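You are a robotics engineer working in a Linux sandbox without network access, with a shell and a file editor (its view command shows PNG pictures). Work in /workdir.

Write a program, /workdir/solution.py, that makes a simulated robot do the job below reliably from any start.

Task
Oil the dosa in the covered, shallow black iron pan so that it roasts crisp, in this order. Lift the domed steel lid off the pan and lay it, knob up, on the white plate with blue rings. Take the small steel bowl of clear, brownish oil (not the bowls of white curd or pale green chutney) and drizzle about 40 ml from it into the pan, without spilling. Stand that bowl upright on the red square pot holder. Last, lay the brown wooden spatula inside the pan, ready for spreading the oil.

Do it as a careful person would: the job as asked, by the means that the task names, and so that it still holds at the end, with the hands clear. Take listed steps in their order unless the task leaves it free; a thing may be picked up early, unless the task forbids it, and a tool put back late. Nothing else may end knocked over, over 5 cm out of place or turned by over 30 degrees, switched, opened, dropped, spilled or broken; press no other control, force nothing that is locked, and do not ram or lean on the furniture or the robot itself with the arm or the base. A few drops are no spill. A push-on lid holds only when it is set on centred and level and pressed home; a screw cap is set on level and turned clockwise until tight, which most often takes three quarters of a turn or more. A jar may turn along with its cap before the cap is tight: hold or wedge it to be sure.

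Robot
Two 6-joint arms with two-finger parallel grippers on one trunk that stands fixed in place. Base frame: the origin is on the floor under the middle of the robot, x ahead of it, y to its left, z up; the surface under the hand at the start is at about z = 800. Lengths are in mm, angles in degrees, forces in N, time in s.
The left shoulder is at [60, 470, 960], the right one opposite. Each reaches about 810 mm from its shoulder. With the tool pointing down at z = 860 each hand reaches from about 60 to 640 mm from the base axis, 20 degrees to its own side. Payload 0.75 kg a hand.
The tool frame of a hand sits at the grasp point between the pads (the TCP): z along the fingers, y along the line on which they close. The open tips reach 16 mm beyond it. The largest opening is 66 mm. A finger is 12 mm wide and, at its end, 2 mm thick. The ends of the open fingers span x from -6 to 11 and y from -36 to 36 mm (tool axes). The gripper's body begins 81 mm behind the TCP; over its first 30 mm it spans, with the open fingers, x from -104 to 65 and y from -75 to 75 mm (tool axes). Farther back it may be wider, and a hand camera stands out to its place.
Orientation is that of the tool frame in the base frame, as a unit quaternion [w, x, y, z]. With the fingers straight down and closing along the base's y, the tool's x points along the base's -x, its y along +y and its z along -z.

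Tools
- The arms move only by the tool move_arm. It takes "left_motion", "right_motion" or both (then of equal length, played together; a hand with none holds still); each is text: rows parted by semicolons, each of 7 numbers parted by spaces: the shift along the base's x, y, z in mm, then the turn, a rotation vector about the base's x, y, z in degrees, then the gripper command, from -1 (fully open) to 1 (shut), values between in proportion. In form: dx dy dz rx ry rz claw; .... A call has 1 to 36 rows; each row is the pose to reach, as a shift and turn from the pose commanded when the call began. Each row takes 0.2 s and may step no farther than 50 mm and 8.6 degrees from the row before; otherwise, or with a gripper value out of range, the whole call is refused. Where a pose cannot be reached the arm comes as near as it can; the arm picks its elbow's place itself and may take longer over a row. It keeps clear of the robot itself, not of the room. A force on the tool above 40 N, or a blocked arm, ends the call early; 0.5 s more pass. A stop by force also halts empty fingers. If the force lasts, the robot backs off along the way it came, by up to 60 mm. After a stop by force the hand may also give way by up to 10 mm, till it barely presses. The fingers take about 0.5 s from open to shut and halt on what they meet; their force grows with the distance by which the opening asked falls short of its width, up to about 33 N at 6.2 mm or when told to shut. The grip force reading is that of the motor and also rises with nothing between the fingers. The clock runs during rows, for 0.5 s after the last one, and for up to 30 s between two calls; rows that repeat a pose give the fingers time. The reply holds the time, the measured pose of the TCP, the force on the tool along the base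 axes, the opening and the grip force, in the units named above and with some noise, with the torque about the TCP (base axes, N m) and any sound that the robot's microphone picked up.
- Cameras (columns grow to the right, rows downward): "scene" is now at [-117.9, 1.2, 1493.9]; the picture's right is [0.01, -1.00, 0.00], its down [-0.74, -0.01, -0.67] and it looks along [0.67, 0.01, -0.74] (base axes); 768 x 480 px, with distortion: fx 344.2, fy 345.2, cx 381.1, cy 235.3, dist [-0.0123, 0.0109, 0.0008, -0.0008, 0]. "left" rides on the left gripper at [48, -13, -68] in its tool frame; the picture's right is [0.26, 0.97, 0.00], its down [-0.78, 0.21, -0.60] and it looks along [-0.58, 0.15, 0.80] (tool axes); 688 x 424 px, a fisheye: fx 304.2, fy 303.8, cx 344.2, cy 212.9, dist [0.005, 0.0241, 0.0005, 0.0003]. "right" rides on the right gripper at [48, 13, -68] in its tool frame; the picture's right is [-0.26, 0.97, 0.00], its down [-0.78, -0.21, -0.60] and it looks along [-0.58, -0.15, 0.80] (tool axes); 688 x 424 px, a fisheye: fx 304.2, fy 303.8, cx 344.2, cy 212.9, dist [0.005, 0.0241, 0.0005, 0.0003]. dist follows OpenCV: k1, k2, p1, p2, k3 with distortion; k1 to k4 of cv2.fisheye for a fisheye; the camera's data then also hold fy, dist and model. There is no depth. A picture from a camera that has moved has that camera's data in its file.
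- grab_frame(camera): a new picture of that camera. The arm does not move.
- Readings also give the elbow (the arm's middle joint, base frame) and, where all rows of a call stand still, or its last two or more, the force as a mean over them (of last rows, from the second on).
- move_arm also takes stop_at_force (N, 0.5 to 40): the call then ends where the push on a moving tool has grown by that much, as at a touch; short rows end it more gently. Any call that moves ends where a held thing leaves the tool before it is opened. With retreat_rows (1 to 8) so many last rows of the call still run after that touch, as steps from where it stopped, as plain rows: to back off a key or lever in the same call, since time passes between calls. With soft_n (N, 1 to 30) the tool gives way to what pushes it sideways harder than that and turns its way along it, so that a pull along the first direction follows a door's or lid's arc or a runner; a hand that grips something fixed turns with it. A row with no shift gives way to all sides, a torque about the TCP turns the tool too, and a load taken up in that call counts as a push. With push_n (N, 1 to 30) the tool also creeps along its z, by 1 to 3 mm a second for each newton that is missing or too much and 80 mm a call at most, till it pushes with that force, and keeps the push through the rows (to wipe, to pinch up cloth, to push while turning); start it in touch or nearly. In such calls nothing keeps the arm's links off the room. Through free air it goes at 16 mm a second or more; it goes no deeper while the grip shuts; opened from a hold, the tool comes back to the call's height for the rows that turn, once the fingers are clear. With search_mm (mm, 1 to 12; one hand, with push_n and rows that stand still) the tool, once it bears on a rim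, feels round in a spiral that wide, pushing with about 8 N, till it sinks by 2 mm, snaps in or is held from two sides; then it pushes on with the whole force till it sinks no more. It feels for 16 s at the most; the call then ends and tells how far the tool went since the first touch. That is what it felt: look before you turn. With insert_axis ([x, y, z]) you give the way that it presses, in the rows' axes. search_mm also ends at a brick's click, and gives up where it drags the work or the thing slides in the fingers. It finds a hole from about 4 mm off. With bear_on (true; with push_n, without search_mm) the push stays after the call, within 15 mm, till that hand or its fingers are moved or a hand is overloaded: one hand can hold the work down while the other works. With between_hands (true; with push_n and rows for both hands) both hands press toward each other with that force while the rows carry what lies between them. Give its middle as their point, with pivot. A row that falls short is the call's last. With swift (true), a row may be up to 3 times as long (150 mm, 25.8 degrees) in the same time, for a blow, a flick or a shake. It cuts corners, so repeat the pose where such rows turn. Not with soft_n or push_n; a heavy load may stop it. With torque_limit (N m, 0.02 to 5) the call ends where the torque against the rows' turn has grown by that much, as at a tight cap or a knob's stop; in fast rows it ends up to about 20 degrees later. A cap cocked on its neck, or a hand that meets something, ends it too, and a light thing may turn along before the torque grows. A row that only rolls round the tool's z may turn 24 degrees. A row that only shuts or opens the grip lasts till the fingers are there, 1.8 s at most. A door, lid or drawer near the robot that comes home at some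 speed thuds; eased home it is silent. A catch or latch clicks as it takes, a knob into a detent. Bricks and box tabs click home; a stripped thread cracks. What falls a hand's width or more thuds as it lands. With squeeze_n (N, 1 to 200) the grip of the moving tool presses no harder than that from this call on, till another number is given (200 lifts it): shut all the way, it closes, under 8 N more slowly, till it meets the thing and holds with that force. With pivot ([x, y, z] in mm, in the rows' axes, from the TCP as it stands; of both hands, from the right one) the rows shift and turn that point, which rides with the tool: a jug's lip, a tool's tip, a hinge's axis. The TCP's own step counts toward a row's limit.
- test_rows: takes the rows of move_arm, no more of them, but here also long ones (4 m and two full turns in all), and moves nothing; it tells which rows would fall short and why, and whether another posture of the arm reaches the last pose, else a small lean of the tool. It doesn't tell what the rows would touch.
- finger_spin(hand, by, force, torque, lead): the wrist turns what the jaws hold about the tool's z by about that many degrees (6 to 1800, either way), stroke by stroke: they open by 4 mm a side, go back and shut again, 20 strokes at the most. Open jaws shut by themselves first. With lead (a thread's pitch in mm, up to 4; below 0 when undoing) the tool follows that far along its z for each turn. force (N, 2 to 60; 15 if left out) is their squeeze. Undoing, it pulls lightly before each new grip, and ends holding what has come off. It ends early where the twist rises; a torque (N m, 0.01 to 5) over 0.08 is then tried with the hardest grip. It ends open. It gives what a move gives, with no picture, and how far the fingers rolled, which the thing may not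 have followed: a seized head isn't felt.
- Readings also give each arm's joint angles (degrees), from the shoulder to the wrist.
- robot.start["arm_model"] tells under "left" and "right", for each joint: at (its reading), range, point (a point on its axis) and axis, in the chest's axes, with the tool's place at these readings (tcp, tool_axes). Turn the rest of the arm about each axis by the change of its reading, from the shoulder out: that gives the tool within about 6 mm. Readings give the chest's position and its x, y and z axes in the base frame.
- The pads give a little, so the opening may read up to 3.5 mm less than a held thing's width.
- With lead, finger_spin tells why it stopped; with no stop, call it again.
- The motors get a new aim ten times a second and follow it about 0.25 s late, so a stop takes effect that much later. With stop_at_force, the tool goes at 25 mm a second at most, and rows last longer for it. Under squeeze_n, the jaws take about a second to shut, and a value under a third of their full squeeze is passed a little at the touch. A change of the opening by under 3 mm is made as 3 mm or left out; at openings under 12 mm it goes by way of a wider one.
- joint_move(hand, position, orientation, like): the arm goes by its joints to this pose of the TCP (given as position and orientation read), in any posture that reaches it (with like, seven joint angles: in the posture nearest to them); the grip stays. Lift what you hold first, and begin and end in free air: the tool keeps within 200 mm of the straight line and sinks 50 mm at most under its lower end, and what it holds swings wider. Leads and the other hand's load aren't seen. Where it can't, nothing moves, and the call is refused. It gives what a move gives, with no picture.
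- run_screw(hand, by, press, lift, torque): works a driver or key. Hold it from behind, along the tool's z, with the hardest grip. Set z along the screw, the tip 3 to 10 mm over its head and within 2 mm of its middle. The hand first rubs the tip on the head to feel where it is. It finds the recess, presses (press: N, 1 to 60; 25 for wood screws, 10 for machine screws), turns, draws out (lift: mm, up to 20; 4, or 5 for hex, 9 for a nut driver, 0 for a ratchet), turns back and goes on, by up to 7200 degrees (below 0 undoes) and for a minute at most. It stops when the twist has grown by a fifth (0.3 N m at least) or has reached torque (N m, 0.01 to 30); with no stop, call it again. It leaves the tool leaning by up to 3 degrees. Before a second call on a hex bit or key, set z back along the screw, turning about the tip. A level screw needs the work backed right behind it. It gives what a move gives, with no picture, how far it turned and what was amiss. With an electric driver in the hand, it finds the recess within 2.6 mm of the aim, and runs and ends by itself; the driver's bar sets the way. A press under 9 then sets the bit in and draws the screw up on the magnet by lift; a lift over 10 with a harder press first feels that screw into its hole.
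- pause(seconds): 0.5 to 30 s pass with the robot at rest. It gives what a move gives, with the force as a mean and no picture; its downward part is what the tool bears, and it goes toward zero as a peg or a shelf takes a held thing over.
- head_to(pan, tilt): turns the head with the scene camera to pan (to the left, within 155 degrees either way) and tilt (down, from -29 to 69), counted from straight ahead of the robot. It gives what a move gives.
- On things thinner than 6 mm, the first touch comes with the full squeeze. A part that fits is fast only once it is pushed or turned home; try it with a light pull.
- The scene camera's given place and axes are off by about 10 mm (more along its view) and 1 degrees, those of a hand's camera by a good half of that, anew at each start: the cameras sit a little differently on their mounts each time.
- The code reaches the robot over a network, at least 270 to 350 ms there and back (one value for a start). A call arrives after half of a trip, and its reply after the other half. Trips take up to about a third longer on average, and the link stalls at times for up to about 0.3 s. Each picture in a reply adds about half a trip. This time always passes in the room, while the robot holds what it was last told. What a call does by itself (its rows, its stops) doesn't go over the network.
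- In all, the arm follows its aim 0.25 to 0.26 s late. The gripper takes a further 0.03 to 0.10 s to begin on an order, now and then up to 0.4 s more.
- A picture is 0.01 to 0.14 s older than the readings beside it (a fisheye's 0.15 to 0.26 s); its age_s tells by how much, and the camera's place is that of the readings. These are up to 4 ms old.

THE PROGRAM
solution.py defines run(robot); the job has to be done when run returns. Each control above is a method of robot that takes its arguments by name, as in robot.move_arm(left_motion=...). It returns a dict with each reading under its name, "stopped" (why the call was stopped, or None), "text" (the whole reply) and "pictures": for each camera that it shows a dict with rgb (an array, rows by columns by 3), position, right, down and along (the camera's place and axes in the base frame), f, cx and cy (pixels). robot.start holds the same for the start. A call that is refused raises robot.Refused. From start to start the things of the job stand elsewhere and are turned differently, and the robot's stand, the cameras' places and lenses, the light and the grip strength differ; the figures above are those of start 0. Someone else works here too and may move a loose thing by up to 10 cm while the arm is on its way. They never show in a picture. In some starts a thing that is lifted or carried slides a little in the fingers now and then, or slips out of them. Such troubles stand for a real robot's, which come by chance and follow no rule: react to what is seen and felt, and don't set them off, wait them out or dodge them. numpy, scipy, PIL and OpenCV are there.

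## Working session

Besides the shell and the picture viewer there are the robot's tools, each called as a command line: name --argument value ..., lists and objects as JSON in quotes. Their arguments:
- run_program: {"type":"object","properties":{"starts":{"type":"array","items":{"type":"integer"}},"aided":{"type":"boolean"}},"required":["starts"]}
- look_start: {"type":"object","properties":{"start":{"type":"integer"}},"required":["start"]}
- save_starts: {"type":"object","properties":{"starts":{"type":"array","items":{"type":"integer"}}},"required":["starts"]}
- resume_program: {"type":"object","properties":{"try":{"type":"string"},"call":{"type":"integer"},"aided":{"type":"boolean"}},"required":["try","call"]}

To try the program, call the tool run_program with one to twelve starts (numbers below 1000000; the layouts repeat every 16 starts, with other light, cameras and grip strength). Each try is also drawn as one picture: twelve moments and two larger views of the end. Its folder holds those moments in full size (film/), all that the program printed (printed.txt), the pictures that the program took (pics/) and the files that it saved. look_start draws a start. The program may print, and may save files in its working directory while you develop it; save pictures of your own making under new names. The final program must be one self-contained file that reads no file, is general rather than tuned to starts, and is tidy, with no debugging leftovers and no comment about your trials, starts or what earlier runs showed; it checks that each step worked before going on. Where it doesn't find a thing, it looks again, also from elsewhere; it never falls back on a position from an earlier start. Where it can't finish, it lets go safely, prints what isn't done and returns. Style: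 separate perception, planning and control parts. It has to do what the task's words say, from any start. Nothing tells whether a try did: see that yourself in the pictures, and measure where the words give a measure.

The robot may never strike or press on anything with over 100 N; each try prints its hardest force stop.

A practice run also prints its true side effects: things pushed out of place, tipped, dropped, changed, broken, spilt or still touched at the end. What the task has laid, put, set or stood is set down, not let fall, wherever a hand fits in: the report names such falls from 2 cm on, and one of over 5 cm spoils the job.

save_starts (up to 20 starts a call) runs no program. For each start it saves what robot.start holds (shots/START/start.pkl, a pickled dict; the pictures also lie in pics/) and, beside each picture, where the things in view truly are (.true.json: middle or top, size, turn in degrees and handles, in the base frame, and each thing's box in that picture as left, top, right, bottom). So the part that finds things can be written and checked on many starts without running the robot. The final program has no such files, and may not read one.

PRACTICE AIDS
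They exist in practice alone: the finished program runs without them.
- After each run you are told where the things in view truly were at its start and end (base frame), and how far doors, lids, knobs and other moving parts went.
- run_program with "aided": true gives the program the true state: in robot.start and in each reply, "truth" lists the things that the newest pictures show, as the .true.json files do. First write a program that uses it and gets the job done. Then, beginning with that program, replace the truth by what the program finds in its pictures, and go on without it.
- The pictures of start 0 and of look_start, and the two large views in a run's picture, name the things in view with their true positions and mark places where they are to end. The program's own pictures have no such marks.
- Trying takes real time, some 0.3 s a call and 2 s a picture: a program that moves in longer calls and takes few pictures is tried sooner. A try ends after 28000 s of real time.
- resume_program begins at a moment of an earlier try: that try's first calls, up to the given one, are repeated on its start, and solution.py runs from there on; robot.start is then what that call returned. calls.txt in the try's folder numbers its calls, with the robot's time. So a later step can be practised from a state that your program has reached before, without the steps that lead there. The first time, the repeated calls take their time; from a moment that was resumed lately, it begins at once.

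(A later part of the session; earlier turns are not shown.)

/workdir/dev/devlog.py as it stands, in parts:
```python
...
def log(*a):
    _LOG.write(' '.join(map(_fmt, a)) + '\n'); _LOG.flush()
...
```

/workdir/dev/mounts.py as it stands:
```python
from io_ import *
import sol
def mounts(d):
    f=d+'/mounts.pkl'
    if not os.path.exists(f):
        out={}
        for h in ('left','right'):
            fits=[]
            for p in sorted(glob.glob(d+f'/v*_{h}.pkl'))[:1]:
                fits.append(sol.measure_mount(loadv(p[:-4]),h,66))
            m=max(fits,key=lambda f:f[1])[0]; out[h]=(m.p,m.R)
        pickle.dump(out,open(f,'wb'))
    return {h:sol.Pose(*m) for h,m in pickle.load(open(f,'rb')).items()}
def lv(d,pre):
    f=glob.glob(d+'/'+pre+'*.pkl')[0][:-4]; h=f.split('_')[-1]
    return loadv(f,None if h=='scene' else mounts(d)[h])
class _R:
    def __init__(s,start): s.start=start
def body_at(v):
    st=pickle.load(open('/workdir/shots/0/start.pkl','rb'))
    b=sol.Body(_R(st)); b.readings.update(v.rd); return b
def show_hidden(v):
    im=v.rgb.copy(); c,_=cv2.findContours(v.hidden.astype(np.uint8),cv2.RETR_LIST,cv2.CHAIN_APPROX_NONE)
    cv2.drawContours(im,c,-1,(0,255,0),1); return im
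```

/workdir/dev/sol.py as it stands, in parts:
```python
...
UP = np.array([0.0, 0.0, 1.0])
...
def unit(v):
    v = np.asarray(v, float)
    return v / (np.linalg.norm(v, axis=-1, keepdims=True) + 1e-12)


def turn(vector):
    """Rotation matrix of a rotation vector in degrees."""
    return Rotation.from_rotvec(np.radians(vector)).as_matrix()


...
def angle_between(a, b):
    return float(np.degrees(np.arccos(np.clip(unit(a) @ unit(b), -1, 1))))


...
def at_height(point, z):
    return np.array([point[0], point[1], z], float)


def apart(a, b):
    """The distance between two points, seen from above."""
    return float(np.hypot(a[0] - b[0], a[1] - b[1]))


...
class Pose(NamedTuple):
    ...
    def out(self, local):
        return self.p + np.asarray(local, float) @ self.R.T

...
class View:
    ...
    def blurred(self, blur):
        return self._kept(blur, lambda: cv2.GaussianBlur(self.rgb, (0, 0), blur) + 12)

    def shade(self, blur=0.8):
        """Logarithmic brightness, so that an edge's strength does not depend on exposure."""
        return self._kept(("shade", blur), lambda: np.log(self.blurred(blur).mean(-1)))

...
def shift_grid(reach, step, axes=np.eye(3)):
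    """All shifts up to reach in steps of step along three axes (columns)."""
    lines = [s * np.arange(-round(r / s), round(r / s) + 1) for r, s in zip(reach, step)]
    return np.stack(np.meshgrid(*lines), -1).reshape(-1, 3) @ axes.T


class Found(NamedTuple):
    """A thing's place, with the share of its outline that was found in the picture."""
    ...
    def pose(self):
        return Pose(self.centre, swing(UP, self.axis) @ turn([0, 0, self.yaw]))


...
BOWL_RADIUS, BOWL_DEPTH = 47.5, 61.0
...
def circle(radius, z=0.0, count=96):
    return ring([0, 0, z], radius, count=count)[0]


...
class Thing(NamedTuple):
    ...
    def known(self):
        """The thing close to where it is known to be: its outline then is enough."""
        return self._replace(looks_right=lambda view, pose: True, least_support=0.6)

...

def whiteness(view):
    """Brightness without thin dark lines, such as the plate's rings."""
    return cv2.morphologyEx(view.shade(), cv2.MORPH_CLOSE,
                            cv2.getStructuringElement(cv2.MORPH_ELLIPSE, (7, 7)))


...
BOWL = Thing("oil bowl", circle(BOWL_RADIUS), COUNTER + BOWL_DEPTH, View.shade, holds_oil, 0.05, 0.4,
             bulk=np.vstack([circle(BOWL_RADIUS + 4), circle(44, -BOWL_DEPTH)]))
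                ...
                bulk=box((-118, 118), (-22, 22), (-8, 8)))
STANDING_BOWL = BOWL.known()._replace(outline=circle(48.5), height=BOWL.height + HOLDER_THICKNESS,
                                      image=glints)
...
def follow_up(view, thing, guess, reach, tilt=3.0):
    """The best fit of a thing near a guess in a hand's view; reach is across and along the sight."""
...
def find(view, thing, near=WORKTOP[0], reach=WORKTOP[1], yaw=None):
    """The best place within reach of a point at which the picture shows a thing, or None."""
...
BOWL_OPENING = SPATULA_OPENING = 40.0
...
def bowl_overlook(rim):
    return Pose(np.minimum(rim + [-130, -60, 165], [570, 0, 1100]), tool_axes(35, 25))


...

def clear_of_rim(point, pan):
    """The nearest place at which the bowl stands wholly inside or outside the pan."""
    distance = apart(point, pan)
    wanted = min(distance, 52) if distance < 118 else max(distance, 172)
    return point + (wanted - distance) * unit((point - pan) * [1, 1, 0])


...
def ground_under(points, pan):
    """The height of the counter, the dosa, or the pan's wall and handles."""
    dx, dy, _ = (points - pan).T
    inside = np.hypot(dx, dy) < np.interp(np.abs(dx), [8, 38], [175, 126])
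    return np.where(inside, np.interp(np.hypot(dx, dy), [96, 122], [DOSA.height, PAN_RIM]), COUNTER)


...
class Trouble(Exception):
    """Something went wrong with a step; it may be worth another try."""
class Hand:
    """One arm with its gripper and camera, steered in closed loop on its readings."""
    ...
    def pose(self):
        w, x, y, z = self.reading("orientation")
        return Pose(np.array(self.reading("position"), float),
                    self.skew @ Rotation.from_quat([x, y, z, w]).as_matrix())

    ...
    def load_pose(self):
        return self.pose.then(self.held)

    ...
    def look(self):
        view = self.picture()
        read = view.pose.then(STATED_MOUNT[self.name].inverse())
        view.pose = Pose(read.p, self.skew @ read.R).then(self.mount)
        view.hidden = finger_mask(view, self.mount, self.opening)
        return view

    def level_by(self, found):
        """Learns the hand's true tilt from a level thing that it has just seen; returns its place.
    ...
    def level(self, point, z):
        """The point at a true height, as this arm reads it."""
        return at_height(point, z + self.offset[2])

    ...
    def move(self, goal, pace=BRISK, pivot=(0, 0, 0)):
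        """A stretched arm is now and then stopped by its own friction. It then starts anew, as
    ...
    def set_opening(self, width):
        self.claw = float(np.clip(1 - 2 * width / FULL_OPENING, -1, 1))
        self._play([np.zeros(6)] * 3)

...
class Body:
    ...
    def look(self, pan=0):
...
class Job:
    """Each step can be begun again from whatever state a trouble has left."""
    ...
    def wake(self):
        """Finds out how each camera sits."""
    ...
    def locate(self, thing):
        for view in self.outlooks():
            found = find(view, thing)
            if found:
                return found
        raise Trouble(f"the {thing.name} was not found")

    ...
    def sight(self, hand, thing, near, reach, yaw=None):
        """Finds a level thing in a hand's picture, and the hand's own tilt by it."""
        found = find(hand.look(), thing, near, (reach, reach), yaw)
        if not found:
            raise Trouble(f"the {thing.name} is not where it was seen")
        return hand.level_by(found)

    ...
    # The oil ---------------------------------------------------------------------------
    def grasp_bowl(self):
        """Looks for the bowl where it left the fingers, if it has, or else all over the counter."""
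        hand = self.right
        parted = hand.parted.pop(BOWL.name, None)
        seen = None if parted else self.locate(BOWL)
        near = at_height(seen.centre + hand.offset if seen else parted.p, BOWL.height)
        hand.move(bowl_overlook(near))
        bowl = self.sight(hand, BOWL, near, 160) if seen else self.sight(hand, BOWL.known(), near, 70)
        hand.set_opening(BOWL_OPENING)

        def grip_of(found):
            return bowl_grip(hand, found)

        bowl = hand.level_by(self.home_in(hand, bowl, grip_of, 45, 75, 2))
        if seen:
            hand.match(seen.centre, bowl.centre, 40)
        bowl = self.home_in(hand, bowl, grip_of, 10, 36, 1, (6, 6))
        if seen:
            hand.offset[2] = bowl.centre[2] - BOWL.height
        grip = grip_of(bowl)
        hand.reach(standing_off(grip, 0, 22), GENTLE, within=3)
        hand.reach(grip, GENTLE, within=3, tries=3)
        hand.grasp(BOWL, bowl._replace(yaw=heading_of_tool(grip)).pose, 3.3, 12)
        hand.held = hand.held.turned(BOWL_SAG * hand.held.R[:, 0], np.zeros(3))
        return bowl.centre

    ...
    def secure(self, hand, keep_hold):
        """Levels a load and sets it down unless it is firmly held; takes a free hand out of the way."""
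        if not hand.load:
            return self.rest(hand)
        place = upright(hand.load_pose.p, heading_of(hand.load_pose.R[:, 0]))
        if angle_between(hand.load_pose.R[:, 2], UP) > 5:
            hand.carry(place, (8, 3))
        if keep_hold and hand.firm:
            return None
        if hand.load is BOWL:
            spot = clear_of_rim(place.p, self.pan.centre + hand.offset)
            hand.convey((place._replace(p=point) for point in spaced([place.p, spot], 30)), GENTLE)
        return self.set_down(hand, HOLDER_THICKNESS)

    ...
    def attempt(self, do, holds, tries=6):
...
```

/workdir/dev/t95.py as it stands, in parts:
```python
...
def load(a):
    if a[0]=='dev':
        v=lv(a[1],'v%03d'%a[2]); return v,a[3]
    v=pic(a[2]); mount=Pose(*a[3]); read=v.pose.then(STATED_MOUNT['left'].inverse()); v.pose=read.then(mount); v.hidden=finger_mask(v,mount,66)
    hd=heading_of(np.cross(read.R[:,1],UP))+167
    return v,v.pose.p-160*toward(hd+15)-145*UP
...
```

View /tmp/m2.png

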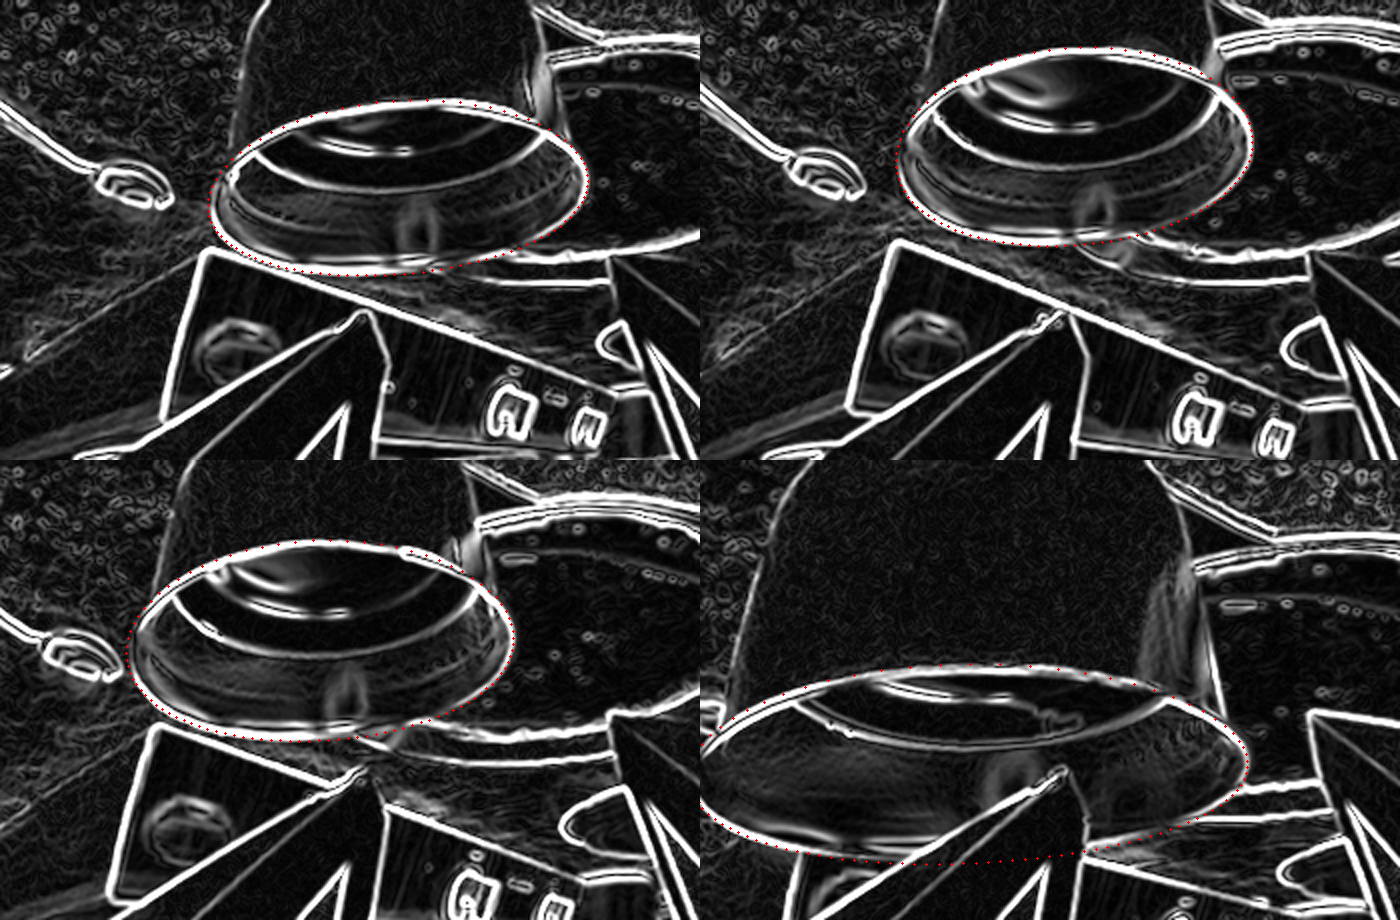

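```bash
cd /workdir && cat > dev/t101.py <<'E'
from mounts import *
from sol import *
from multiprocessing import Pool
def mk(a,c):
    def image(view):
        G=np.sqrt(np.mean(np.square(np.gradient(np.log(view.blurred(0.8)),axis=(0,1))).sum(0),-1))
        return a*view.shade()+c*G
    return image
V=[BOWL.known(),BOWL.known()._replace(image=mk(0.5,2),contrast=.08),BOWL.known()._replace(image=mk(0,2),contrast=.06),BOWL.known()._replace(image=mk(1,2),contrast=.1)]
def job(j):
    d,n,kind,c,s=j; v=lv(d,'v%03d'%n); rng=np.random.default_rng(n); out=[]
    g=c+rng.normal(0,1,3)*([12,12,4] if kind=='sighted' else [4,4,3])
    for T in V:
        f=find(v,T,at_height(g,BOWL.height),(70,70)) if kind=='sighted' else follow_up(v,T,Found(g,UP,0,thing=T),(24,16),2)
        out.append(None if f is None else (f.centre,f.axis,f.support))
    return j,out,np.linalg.norm(v.pose.p-c)
J=pickle.load(open('/tmp/bowls.pkl','rb'))
for d in {j[0] for j in J}: mounts(d)
with Pool(2) as p: R=p.map(job,J,4)
pickle.dump(R,open('/tmp/bowlfits.pkl','wb'))
E
cat > dev/t102.py <<'E'
from mounts import *
from sol import *
R=pickle.load(open('/tmp/bowlfits.pkl','rb'))
for kind,lo,hi in (('sighted',0,999),('homing',140,999),('homing',0,140)):
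    S=[r for r in R if r[0][2]==kind and lo<r[2]<=hi and not (r[0][0].endswith('034_start2000') and r[0][1]>220) and r[1][0]]
    for k in (1,2,3):
        ok=[r for r in S if r[1][k]]
        D=np.array([r[1][k][0]-r[1][0][0] for r in ok]); A=np.array([angle_between(r[1][k][1],r[1][0][1]) for r in ok]); sup=np.array([r[1][k][2] for r in ok])
        m=np.median(D,0); e=np.linalg.norm(D-m,axis=1)
        print(kind,lo,k,len(ok),'/',len(S),'median',m,'dev q50/90/max',np.quantile(e,[.5,.9,1]),'ang',np.quantile(A,[.5,.9,1]),'sup min/q10/med %.2f %.2f %.2f'%tuple(np.quantile(sup,[0,.1,.5])),'old %.2f %.2f %.2f'%tuple(np.quantile([r[1][0][2] for r in S],[0,.1,.5])))
for r in R:
    if r[0][0].endswith('034_start2000') and r[0][1]>220 and r[0][2]=='sighted': print(r[0][1],*[None if o is None else '%s %s %.2f |'%(o[0].round(),o[1][:2]*57.3,o[2]) for o in r[1]])
E
export PYTHONPATH=dev:$PYTHONPATH OMP_NUM_THREADS=1; python3 dev/t101.py && python3 dev/t102.py
```

```text
sighted 0 1 68 / 68 median [-3.6 -1.5  3.7] dev q50/90/max [ 0.5  1.2 18.5] ang [0.6 0.8 5.7] sup min/q10/med 0.60 0.91 0.95 old 0.71 0.92 0.97
sighted 0 2 67 / 68 median [-4.  -1.6  4.3] dev q50/90/max [0.7 2.3 7.5] ang [0.8 1.2 2.8] sup min/q10/med 0.75 0.88 0.94 old 0.71 0.92 0.97
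sighted 0 3 67 / 68 median [-3.  -1.3  3.1] dev q50/90/max [ 0.4  0.9 11.1] ang [0.5 0.7 3. ] sup min/q10/med 0.78 0.92 0.96 old 0.71 0.92 0.97
homing 140 1 93 / 93 median [-1.3 -0.4  0.9] dev q50/90/max [ 0.3  5.5 33.8] ang [0.5 1.6 5.6] sup min/q10/med 0.50 0.75 0.95 old 0.38 0.70 0.97
homing 140 2 93 / 93 median [-1.3 -0.3  0.9] dev q50/90/max [ 1.   5.2 31.9] ang [0.8 1.3 4.3] sup min/q10/med 0.47 0.76 0.93 old 0.38 0.70 0.97
homing 140 3 93 / 93 median [-1.1 -0.4  0.8] dev q50/90/max [ 0.2  3.3 19.6] ang [0.4 1.3 5.2] sup min/q10/med 0.44 0.74 0.96 old 0.38 0.70 0.97
homing 0 1 68 / 68 median [-0.5  0.2  0.3] dev q50/90/max [ 2.  12.6 26.4] ang [0.7 2.4 9.7] sup min/q10/med 0.48 0.55 0.84 old 0.36 0.53 0.77
homing 0 2 68 / 68 median [-0.5  0.4  0.3] dev q50/90/max [ 4.5 14.4 20.5] ang [1.  2.4 5.2] sup min/q10/med 0.45 0.55 0.68 old 0.36 0.53 0.77
homing 0 3 68 / 68 median [-0.4  0.2  0.3] dev q50/90/max [ 1.6 11.5 19.8] ang [0.6 2.2 5. ] sup min/q10/med 0.36 0.56 0.84 old 0.36 0.53 0.77
225 [ 486. -111.  882.] [-4.5  1.5] 0.68 | None None None
233 None None None None
241 None None None None
249 None None None None
257 None None None None
```

```bash
cd /workdir && cat > dev/t103.py <<'E'
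from mounts import *
from sol import *
from multiprocessing import Pool
def mk(a,c):
    def image(view):
        G=np.sqrt(np.mean(np.square(np.gradient(np.log(view.blurred(0.8)),axis=(0,1))).sum(0),-1))
        return a*view.shade()+c*G
    return image
V=[BOWL.known(),BOWL.known()._replace(image=mk(0.5,2),contrast=.08),BOWL.known()._replace(image=mk(1,2),contrast=.1),BOWL.known()._replace(image=mk(1,2),contrast=.15)]
def job(r):
    (d,n,kind,c,s),_,dist=r; v=lv(d,'v%03d'%n); rng=np.random.default_rng(n); out=[]
    ref=max((follow_up(v,V[0],Found(c,turn([a,b,0])@UP,0,thing=V[0]),(8,8),3) for a,b in((0,0),(3,0),(-3,0))),key=lambda f:f.support)
    for k in range(2):
        g=ref._replace(centre=ref.centre+rng.normal(0,1,3)*(2.5 if dist<140 else 7),axis=turn(np.r_[rng.normal(0,1,2)*(0.7 if dist<140 else 2),0])@ref.axis)
        o=[]
        for T in V:
            f=follow_up(v,T,g,(6,6),1) if dist<140 else follow_up(v,T,g,(24,16),2)
            o.append((np.linalg.norm(f.centre-ref.centre),angle_between(f.axis,ref.axis),f.support))
        out.append((dist<140,ref.support,s,o,d,n))
    return out
R=[r for r in pickle.load(open('/tmp/bowlfits.pkl','rb')) if r[0][2]=='homing' and not (r[0][0].endswith('034_start2000') and r[0][1]>220)]
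with Pool(2) as p: O=sum(p.map(job,R,4),[])
for close in (False,True):
    S=[o for o in O if o[0]==close and o[1]>o[2]-0.08]
    for k in range(len(V)):
        A=np.array([o[3][k] for o in S]); print(close,len(S),k,'err q50/90/98/max',np.quantile(A[:,0],[.5,.9,.98,1]),'ang',np.quantile(A[:,1],[.5,.9,1]),'sup %.2f %.2f %.2f'%tuple(np.quantile(A[:,2],[0,.1,.5])),'accepted bad',int(np.sum((A[:,0]>4)&(A[:,2]>0.7))))
E
PYTHONPATH=dev:$PYTHONPATH OMP_NUM_THREADS=1 python3 dev/t103.py
```

```text
False 184 0 err q50/90/98/max [ 0.   0.2  3.9 12.4] ang [0.  0.1 4.2] sup 0.61 0.91 0.97 accepted bad 2
False 184 1 err q50/90/98/max [ 1.8  2.2  7.6 12.7] ang [0.5 1.  2.5] sup 0.61 0.89 0.95 accepted bad 4
False 184 2 err q50/90/98/max [ 1.5  1.8  4.8 14.5] ang [0.4 0.5 2.9] sup 0.59 0.91 0.96 accepted bad 2
False 184 3 err q50/90/98/max [1.5 1.7 2.  5.3] ang [0.4 0.5 1.3] sup 0.68 0.89 0.94 accepted bad 3
True 132 0 err q50/90/98/max [0.  0.4 0.8 3.8] ang [0.  0.1 1.4] sup 0.58 0.80 0.84 accepted bad 0
True 132 1 err q50/90/98/max [0.6 0.9 1.1 2.7] ang [0.6 0.8 2.3] sup 0.51 0.85 0.90 accepted bad 0
True 132 2 err q50/90/98/max [0.5 0.9 1.1 5.9] ang [0.4 0.7 1.7] sup 0.43 0.83 0.88 accepted bad 0
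True 132 3 err q50/90/98/max [0.6 1.  1.4 3.9] ang [0.4 0.6 2.1] sup 0.38 0.79 0.84 accepted bad 0
```

```bash
cd /workdir && python3 - <<'E'
import sys; sys.path.insert(0,'dev'); from sub import sub
sub('2b_things.py','''def whiteness(view):''','''def outlined(view):
    """Brightness with every edge drawn light, so that a rim shows against a lighter ground too."""
    slopes = np.gradient(np.log(view.blurred(0.8)), axis=(0, 1))
    return view.shade() + 2 * np.sqrt(np.square(slopes).sum(0).mean(-1))


def whiteness(view):''')
sub('2b_things.py','''STANDING_BOWL = BOWL.known()''','''LOOSE_BOWL = BOWL.known()._replace(image=outlined, contrast=0.13)  # on any ground, once let go
STANDING_BOWL = BOWL.known()''')
sub('3b_poses.py','''def clear_of_rim(point, pan):
    """The nearest place at which the bowl stands wholly inside or outside the pan."""
    distance = apart(point, pan)
    wanted = min(distance, 52) if distance < 118 else max(distance, 172)
    return point + (wanted - distance) * unit((point - pan) * [1, 1, 0])
''','''def level_spot(point, pan, holder):
    """The nearest place at which the bowl stands on neither the pan's wall or handles nor the
    pot holder's edge."""
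    spots, foot = point + shift_grid([150, 150, 0], [5, 5, 1]), circle(50)
    return next(spot for spot in sorted(spots, key=partial(apart, point))
                if np.ptp(ground_under(spot + foot, pan)) < 1 and not 25 < apart(spot, holder) < 135)
''')
sub('5_job.py','''            spot = clear_of_rim(place.p, self.pan.centre + hand.offset)
''','''            spot = level_spot(place.p, self.pan.centre + hand.offset, self.holder.centre + hand.offset)
''')
sub('5_job.py','''    def grasp_bowl(self):
        """Looks for the bowl where it left the fingers, if it has, or else all over the counter."""
        hand = self.right
        parted = hand.parted.pop(BOWL.name, None)
        seen = None if parted else self.locate(BOWL)
        near = at_height(seen.centre + hand.offset if seen else parted.p, BOWL.height)
        hand.move(bowl_overlook(near))
        bowl = self.sight(hand, BOWL, near, 160) if seen else self.sight(hand, BOWL.known(), near, 70)
        hand.set_opening(BOWL_OPENING)
''','''    def sight_bowl(self):
        """The bowl as the right hand sees it where it left the fingers, if it has. Otherwise the
        head has to find it first, and what the head saw is returned as well."""
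        hand = self.right
        if BOWL.name in hand.parted:
            near = hand.parted[BOWL.name].p
            ground = ground_under(near + circle(35), self.pan.centre + hand.offset).max()
            near = hand.level(near, ground + BOWL_DEPTH)
            hand.move(bowl_overlook(near))
            bowl = find(hand.look(), LOOSE_BOWL._replace(height=near[2]), near, (70, 70))
            log("sighted oil bowl", bowl)  #DEV
            if bowl:
                return hand.level_by(bowl), None
        seen = self.locate(BOWL)
        near = at_height(seen.centre + hand.offset, BOWL.height)
        hand.move(bowl_overlook(near))
        return self.sight(hand, BOWL, near, 160), seen

    def grasp_bowl(self):
        hand = self.right
        bowl, seen = self.sight_bowl()
        hand.set_opening(BOWL_OPENING)
''')
E
cat > dev/e27.py <<'E'
# practice experiment: the bowl is treated as slipping at several places
WATCH = ['steel oil bowl']
_feel, _job, _stage = Hand._feel_grip, [], [0]
def _feel_grip(self):
    _feel(self)
    job = _job[0]
    if self.load is not BOWL or not self.firm: return
    p = self.load_pose.p - self.offset; d = apart(p, job.pan.centre); h = apart(p, job.holder.centre); done = job.dose.complete
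    when = [not done and d < 100, done and d > 45, done and 135 < d, done and h < 100 and d > 215, False][_stage[0]]
    if when and p[2] > 880:
        _stage[0] += 1; self.firm = False
        raise Trouble(f"forced slip {_stage[0]} at {d:.0f} from the pan, {h:.0f} from the holder")
Hand._feel_grip = _feel_grip
def run(robot):
    job = Job(robot); _job.append(job); job.wake()
    print(job.attempt(job.lay_lid, job.lid_is_laid), job.attempt(job.pour_oil, job.oil_is_poured), round(job.dose.poured), job.attempt(job.stand_bowl, job.bowl_stands, 8))
E
dev/build.sh dev/e27.py; cat > dev/t104.py <<'E'
from mounts import *
from sol import *
import time
d='runs/034_start2000'
for n in (228,236,244,252,260,262,264):
    v=lv(d,'v%03d'%n); f=follow_up(v,LOOSE_BOWL,Found(np.array([460,-99,882.]),UP,0,thing=LOOSE_BOWL),(24,16) if n<264 else (6,6),2); print(n,f.centre,f.axis[:2]*57.3,'%.2f'%f.support)
for n in (225,233,241,249,257):
    v=lv(d,'v%03d'%n); f=find(v,LOOSE_BOWL._replace(height=882),np.array([455,-105,882.]),(70,70)); print(n,f and (f.centre,f.axis[:2]*57.3,'%.2f'%f.support))
pan=np.array([450,50,806.]); H=np.array([478,-285,807.])
for y in range(40,-300,-30):
    p=np.array([460,y,890.]); t=time.process_time(); s=level_spot(p,pan,H); print(y,s-p,'%.2f'%(time.process_time()-t),end='; ')
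E
PYTHONPATH=dev:$PYTHONPATH OMP_NUM_THREADS=1 python3 dev/t104.py
```

```text
228 [ 456.7 -102.8  878.9] [0.3 4.1] 0.75
236 [ 458.  -105.   879.1] [-0.1  4.4] 0.71
244 [ 456.3 -103.5  879.5] [0.3 4.3] 0.73
252 [ 457.7 -104.9  879. ] [-0.1  4.8] 0.70
260 [ 457.4 -105.5  879.4] [0.1 4.8] 0.67
262 [ 457.2 -104.   879.5] [0.4 4.4] 0.70
264 [459.8 -99.7 880.6] [0.3 3.1] 0.64
225 (array([ 471.3, -113.8,  893.5]), array([-3.4,  3.2]), '0.87')
233 (array([ 469.8, -110.9,  895.2]), array([-3.4,  3.1]), '0.82')
241 (array([ 471. , -111.5,  895.4]), array([-3.7,  3.1]), '0.88')
249 (array([ 470.3, -110.9,  895.3]), array([-3.4,  2.9]), '0.83')
257 (array([ 470. , -111.6,  896.5]), array([-3.3,  3.1]), '0.84')
40 [0. 0. 0.] 0.01; 10 [0. 0. 0.] 0.01; -20 [ 0. 25.  0.] 0.01; -50 [ 0. 55.  0.] 0.01; -80 [ 65. -30.   0.] 0.02; -110 [ 50. -25.   0.] 0.01; -140 [45. -5.  0.] 0.01; -170 [45. 20.  0.] 0.01; -200 [-50.  35.   0.] 0.01; -230 [  5. -35.   0.] 0.01; -260 [ 5. -5.  0.] 0.01; -290 [0. 0. 0.] 0.01; 
```

run_program --starts '[2001,2000,2005]' --aided true

```text
start 2001: the program ran to its end; ended at 591 s after 268 calls; force stops 0; side effects: none; picture: runs/035_start2001/film.png
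truly, at the start (base frame, mm): steel pan lid middle [400.0, -50.0, 852.0], turned -90.0 degrees; dinner plate middle [380.0, 270.0, 812.0], turned -90.0 degrees; steel oil bowl middle [688.0, -216.0, 831.0], turned -90.0 degrees; iron dosa pan middle [400.0, -50.0, 813.0], turned -90.0 degrees; pot holder middle [411.0, -423.0, 806.0], turned -96.0 degrees; wooden spatula middle [234.0, -386.0, 807.0], turned 90.0 degrees; oil spoon middle [565.0, -250.0, 807.0], turned 82.0 degrees; lid middle [722.0, -313.0, 940.0], turned -72.0 degrees; right burner knob middle [588.0, -24.0, 881.0], turned to 0.0 degrees (shut 0.0, open 170.0); oil jar middle [722.0, -313.0, 874.0], turned -72.0 degrees; black pepper jar middle [780.0, -445.0, 1045.0], turned 180.0 degrees; lid middle [765.0, -445.0, 957.0], turned 180.0 degrees; middle burner knob middle [588.0, 207.0, 881.0], turned to 0.0 degrees (shut 0.0, open 170.0); turmeric jar middle [765.0, -445.0, 923.0], turned 180.0 degrees; spice rack middle [778.0, -443.0, 951.0], turned -90.0 degrees; lid middle [786.0, -362.0, 913.0], turned -90.0 degrees
truly, at the end (base frame, mm): steel pan lid middle [382.0, 271.0, 851.0], turned -92.0 degrees; dinner plate middle [380.0, 270.0, 812.0], turned -90.0 degrees; steel oil bowl middle [376.0, -97.0, 837.0], turned -73.0 degrees; iron dosa pan middle [400.0, -50.0, 813.0], turned -90.0 degrees; pot holder middle [411.0, -423.0, 806.0], turned -96.0 degrees; wooden spatula middle [234.0, -386.0, 807.0], turned 90.0 degrees; iron turner middle [260.0, 441.0, 804.0], turned -90.0 degrees; left burner knob middle [588.0, 433.0, 881.0], turned to 0.0 degrees (shut 0.0, open 170.0); lid middle [690.0, -445.0, 1079.0], turned 180.0 degrees; paprika jar middle [690.0, -445.0, 1045.0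], turned 180.0 degrees; lid middle [685.0, -445.0, 957.0], turned 180.0 degrees; cinnamon jar middle [685.0, -445.0, 923.0], turned 180.0 degrees; dish cloth middle [303.0, -753.0, 801.0], its own corners [[224.0, -668.0, 801.0], [219.0, -827.0, 801.0], [378.0, -834.0, 801.0], [383.0, -675.0, 801.0]], 100% lying open
truly, parts that move: right burner knob turns from 0 (shut) to 170 (open) degrees: 0 at the start, 0 to 0 on the way, 0 at the end; middle burner knob turns from 0 (shut) to 170 (open) degrees: 0 at the start, 0 to 0 on the way, 0 at the end; left burner knob turns from 0 (shut) to 170 (open) degrees: 0 at the start, 0 to 0 on the way, 0 at the end
Trouble: forced slip 1 at 97 from the pan, 321 from the holder.
Trouble: forced slip 2 at 52 from the pan, 323 from the holder.
Trouble: the oil bowl is not where it was seen.
Trouble: the oil bowl is not where it was seen.
Trouble: the oil bowl is not where it was seen.
Trouble: the oil bowl is not where it was seen.
Trouble: the oil bowl is not where it was seen.
Trouble: the oil bowl is not where it was seen.
Trouble: the oil bowl is not where it was seen.
True True 43 False

start 2000: the program ran to its end; ended at 933 s after 453 calls; force stops 17, the hardest at 71 N; side effects: spilled 12 ml or g; something was spilt; picture: runs/035_start2000/film.png
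truly, at the start (base frame, mm): steel pan lid middle [450.0, 50.0, 852.0], turned -90.0 degrees; dinner plate middle [430.0, 370.0, 812.0], turned -90.0 degrees; steel oil bowl middle [738.0, -116.0, 831.0], turned -90.0 degrees; iron dosa pan middle [450.0, 50.0, 813.0], turned -90.0 degrees; pot holder middle [478.0, -285.0, 806.0], turned 89.0 degrees; wooden spatula middle [303.0, -297.0, 807.0], turned -121.0 degrees; oil spoon middle [615.0, -150.0, 807.0], turned 82.0 degrees; lid middle [771.0, -213.0, 940.0], turned -72.0 degrees; right burner knob middle [638.0, 75.0, 881.0], turned to 0.0 degrees (shut 0.0, open 170.0); oil jar middle [771.0, -213.0, 874.0], turned -72.0 degrees
truly, at the end (base frame, mm): steel pan lid middle [434.0, 370.0, 851.0], turned -90.0 degrees; dinner plate middle [430.0, 370.0, 812.0], turned -90.0 degrees; steel oil bowl middle [487.0, -293.0, 841.0], turned -130.0 degrees; iron dosa pan middle [450.0, 50.0, 813.0], turned -90.0 degrees; pot holder middle [479.0, -286.0, 806.0], turned 89.0 degrees; wooden spatula middle [303.0, -297.0, 807.0], turned -121.0 degrees; iron turner middle [310.0, 541.0, 804.0], turned -90.0 degrees; dish cloth middle [353.0, -653.0, 801.0], its own corners [[274.0, -568.0, 801.0], [269.0, -727.0, 801.0], [428.0, -735.0, 801.0], [433.0, -575.0, 801.0]], 100% lying open; left burner knob middle [638.0, 533.0, 881.0], turned to 0.0 degrees (shut 0.0, open 170.0); middle burner knob middle [638.0, 307.0, 881.0], turned to 0.0 degrees (shut 0.0, open 170.0)
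truly, parts that move: right burner knob turns from 0 (shut) to 170 (open) degrees: 0 at the start, 0 to 0 on the way, 0 at the end; left burner knob turns from 0 (shut) to 170 (open) degrees: 0 at the start, 0 to 0 on the way, 0 at the end; middle burner knob turns from 0 (shut) to 170 (open) degrees: 0 at the start, 0 to 0 on the way, 0 at the end; left pot cupboard door turns from 0 (shut) to 108 (open) degrees: 0 at the start, 0 to 0 on the way, 0 at the end; spice rack drawer slides from 0 (shut) to 70 (open) mm: 0 at the start, 0 to 0 on the way, 0 at the end; top right drawers drawer slides from 0 (shut) to 475 (open) mm: 0 at the start, 0 to 0 on the way, 0 at the end
Trouble: the right arm was stopped on its way.
Trouble: the right arm was stopped on its way.
Trouble: the fingers missed the oil bowl.
Trouble: forced slip 1 at 77 from the pan, 280 from the holder.
Trouble: forced slip 2 at 47 from the pan, 294 from the holder.
Trouble: the oil bowl is not where it was seen.
Trouble: the oil bowl is not where it was seen.
Trouble: forced slip 3 at 144 from the pan, 198 from the holder.
Trouble: forced slip 4 at 251 from the pan, 95 from the holder.
True True 41 True

start 2005: the program ran to its end; ended at 559 s after 286 calls; force stops 0; side effects: none; picture: runs/035_start2005/film.png
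truly, at the start (base frame, mm): steel pan lid middle [400.0, 0.0, 852.0], turned -90.0 degrees; dinner plate middle [380.0, 320.0, 812.0], turned -90.0 degrees; steel oil bowl middle [688.0, -166.0, 831.0], turned -90.0 degrees; iron dosa pan middle [400.0, 0.0, 813.0], turned -90.0 degrees; pot holder middle [419.0, -305.0, 806.0], turned 54.0 degrees; wooden spatula middle [280.0, -329.0, 807.0], turned -90.0 degrees; oil spoon middle [565.0, -200.0, 807.0], turned 82.0 degrees; lid middle [722.0, -263.0, 940.0], turned -72.0 degrees; right burner knob middle [588.0, 26.0, 881.0], turned to 0.0 degrees (shut 0.0, open 170.0); oil jar middle [722.0, -263.0, 874.0], turned -72.0 degrees; black pepper jar middle [780.0, -395.0, 1045.0], turned 180.0 degrees; lid middle [765.0, -395.0, 957.0], turned 180.0 degrees; middle burner knob middle [588.0, 257.0, 881.0], turned to 0.0 degrees (shut 0.0, open 170.0); turmeric jar middle [765.0, -395.0, 923.0], turned 180.0 degrees; spice rack middle [778.0, -393.0, 951.0], turned -90.0 degrees; lid middle [786.0, -312.0, 913.0], turned -90.0 degrees
truly, at the end (base frame, mm): steel pan lid middle [384.0, 330.0, 851.0], turned -91.0 degrees; dinner plate middle [380.0, 321.0, 812.0], turned -90.0 degrees; steel oil bowl middle [424.0, -304.0, 841.0], turned -119.0 degrees; iron dosa pan middle [400.0, 0.0, 813.0], turned -90.0 degrees; pot holder middle [420.0, -304.0, 806.0], turned 54.0 degrees; wooden spatula middle [280.0, -329.0, 807.0], turned -90.0 degrees; iron turner middle [260.0, 491.0, 804.0], turned -90.0 degrees; left burner knob middle [588.0, 483.0, 881.0], turned to 0.0 degrees (shut 0.0, open 170.0); lid middle [690.0, -395.0, 1079.0], turned 180.0 degrees; paprika jar middle [690.0, -395.0, 1045.0],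 turned 180.0 degrees; dish cloth middle [303.0, -703.0, 801.0], its own corners [[224.0, -618.0, 801.0], [219.0, -777.0, 801.0], [378.0, -784.0, 801.0], [383.0, -625.0, 801.0]], 100% lying open; lid middle [685.0, -395.0, 957.0], turned 180.0 degrees; middle burner knob middle [588.0, 257.0, 881.0], turned to 0.0 degrees (shut 0.0, open 170.0); cinnamon jar middle [685.0, -395.0, 923.0], turned 180.0 degrees; tongs middle [565.0, -645.0, 815.0], turned -90.0 degrees
truly, parts that move: right burner knob turns from 0 (shut) to 170 (open) degrees: 0 at the start, 0 to 0 on the way, 0 at the end; middle burner knob turns from 0 (shut) to 170 (open) degrees: 0 at the start, 0 to 0 on the way, 0 at the end; left burner knob turns from 0 (shut) to 170 (open) degrees: 0 at the start, 0 to 0 on the way, 0 at the end
Trouble: forced slip 1 at 93 from the pan, 258 from the holder.
Trouble: forced slip 2 at 51 from the pan, 269 from the holder.
Trouble: forced slip 3 at 150 from the pan, 169 from the holder.
Trouble: forced slip 4 at 240 from the pan, 87 from the holder.
True True 39 True
```

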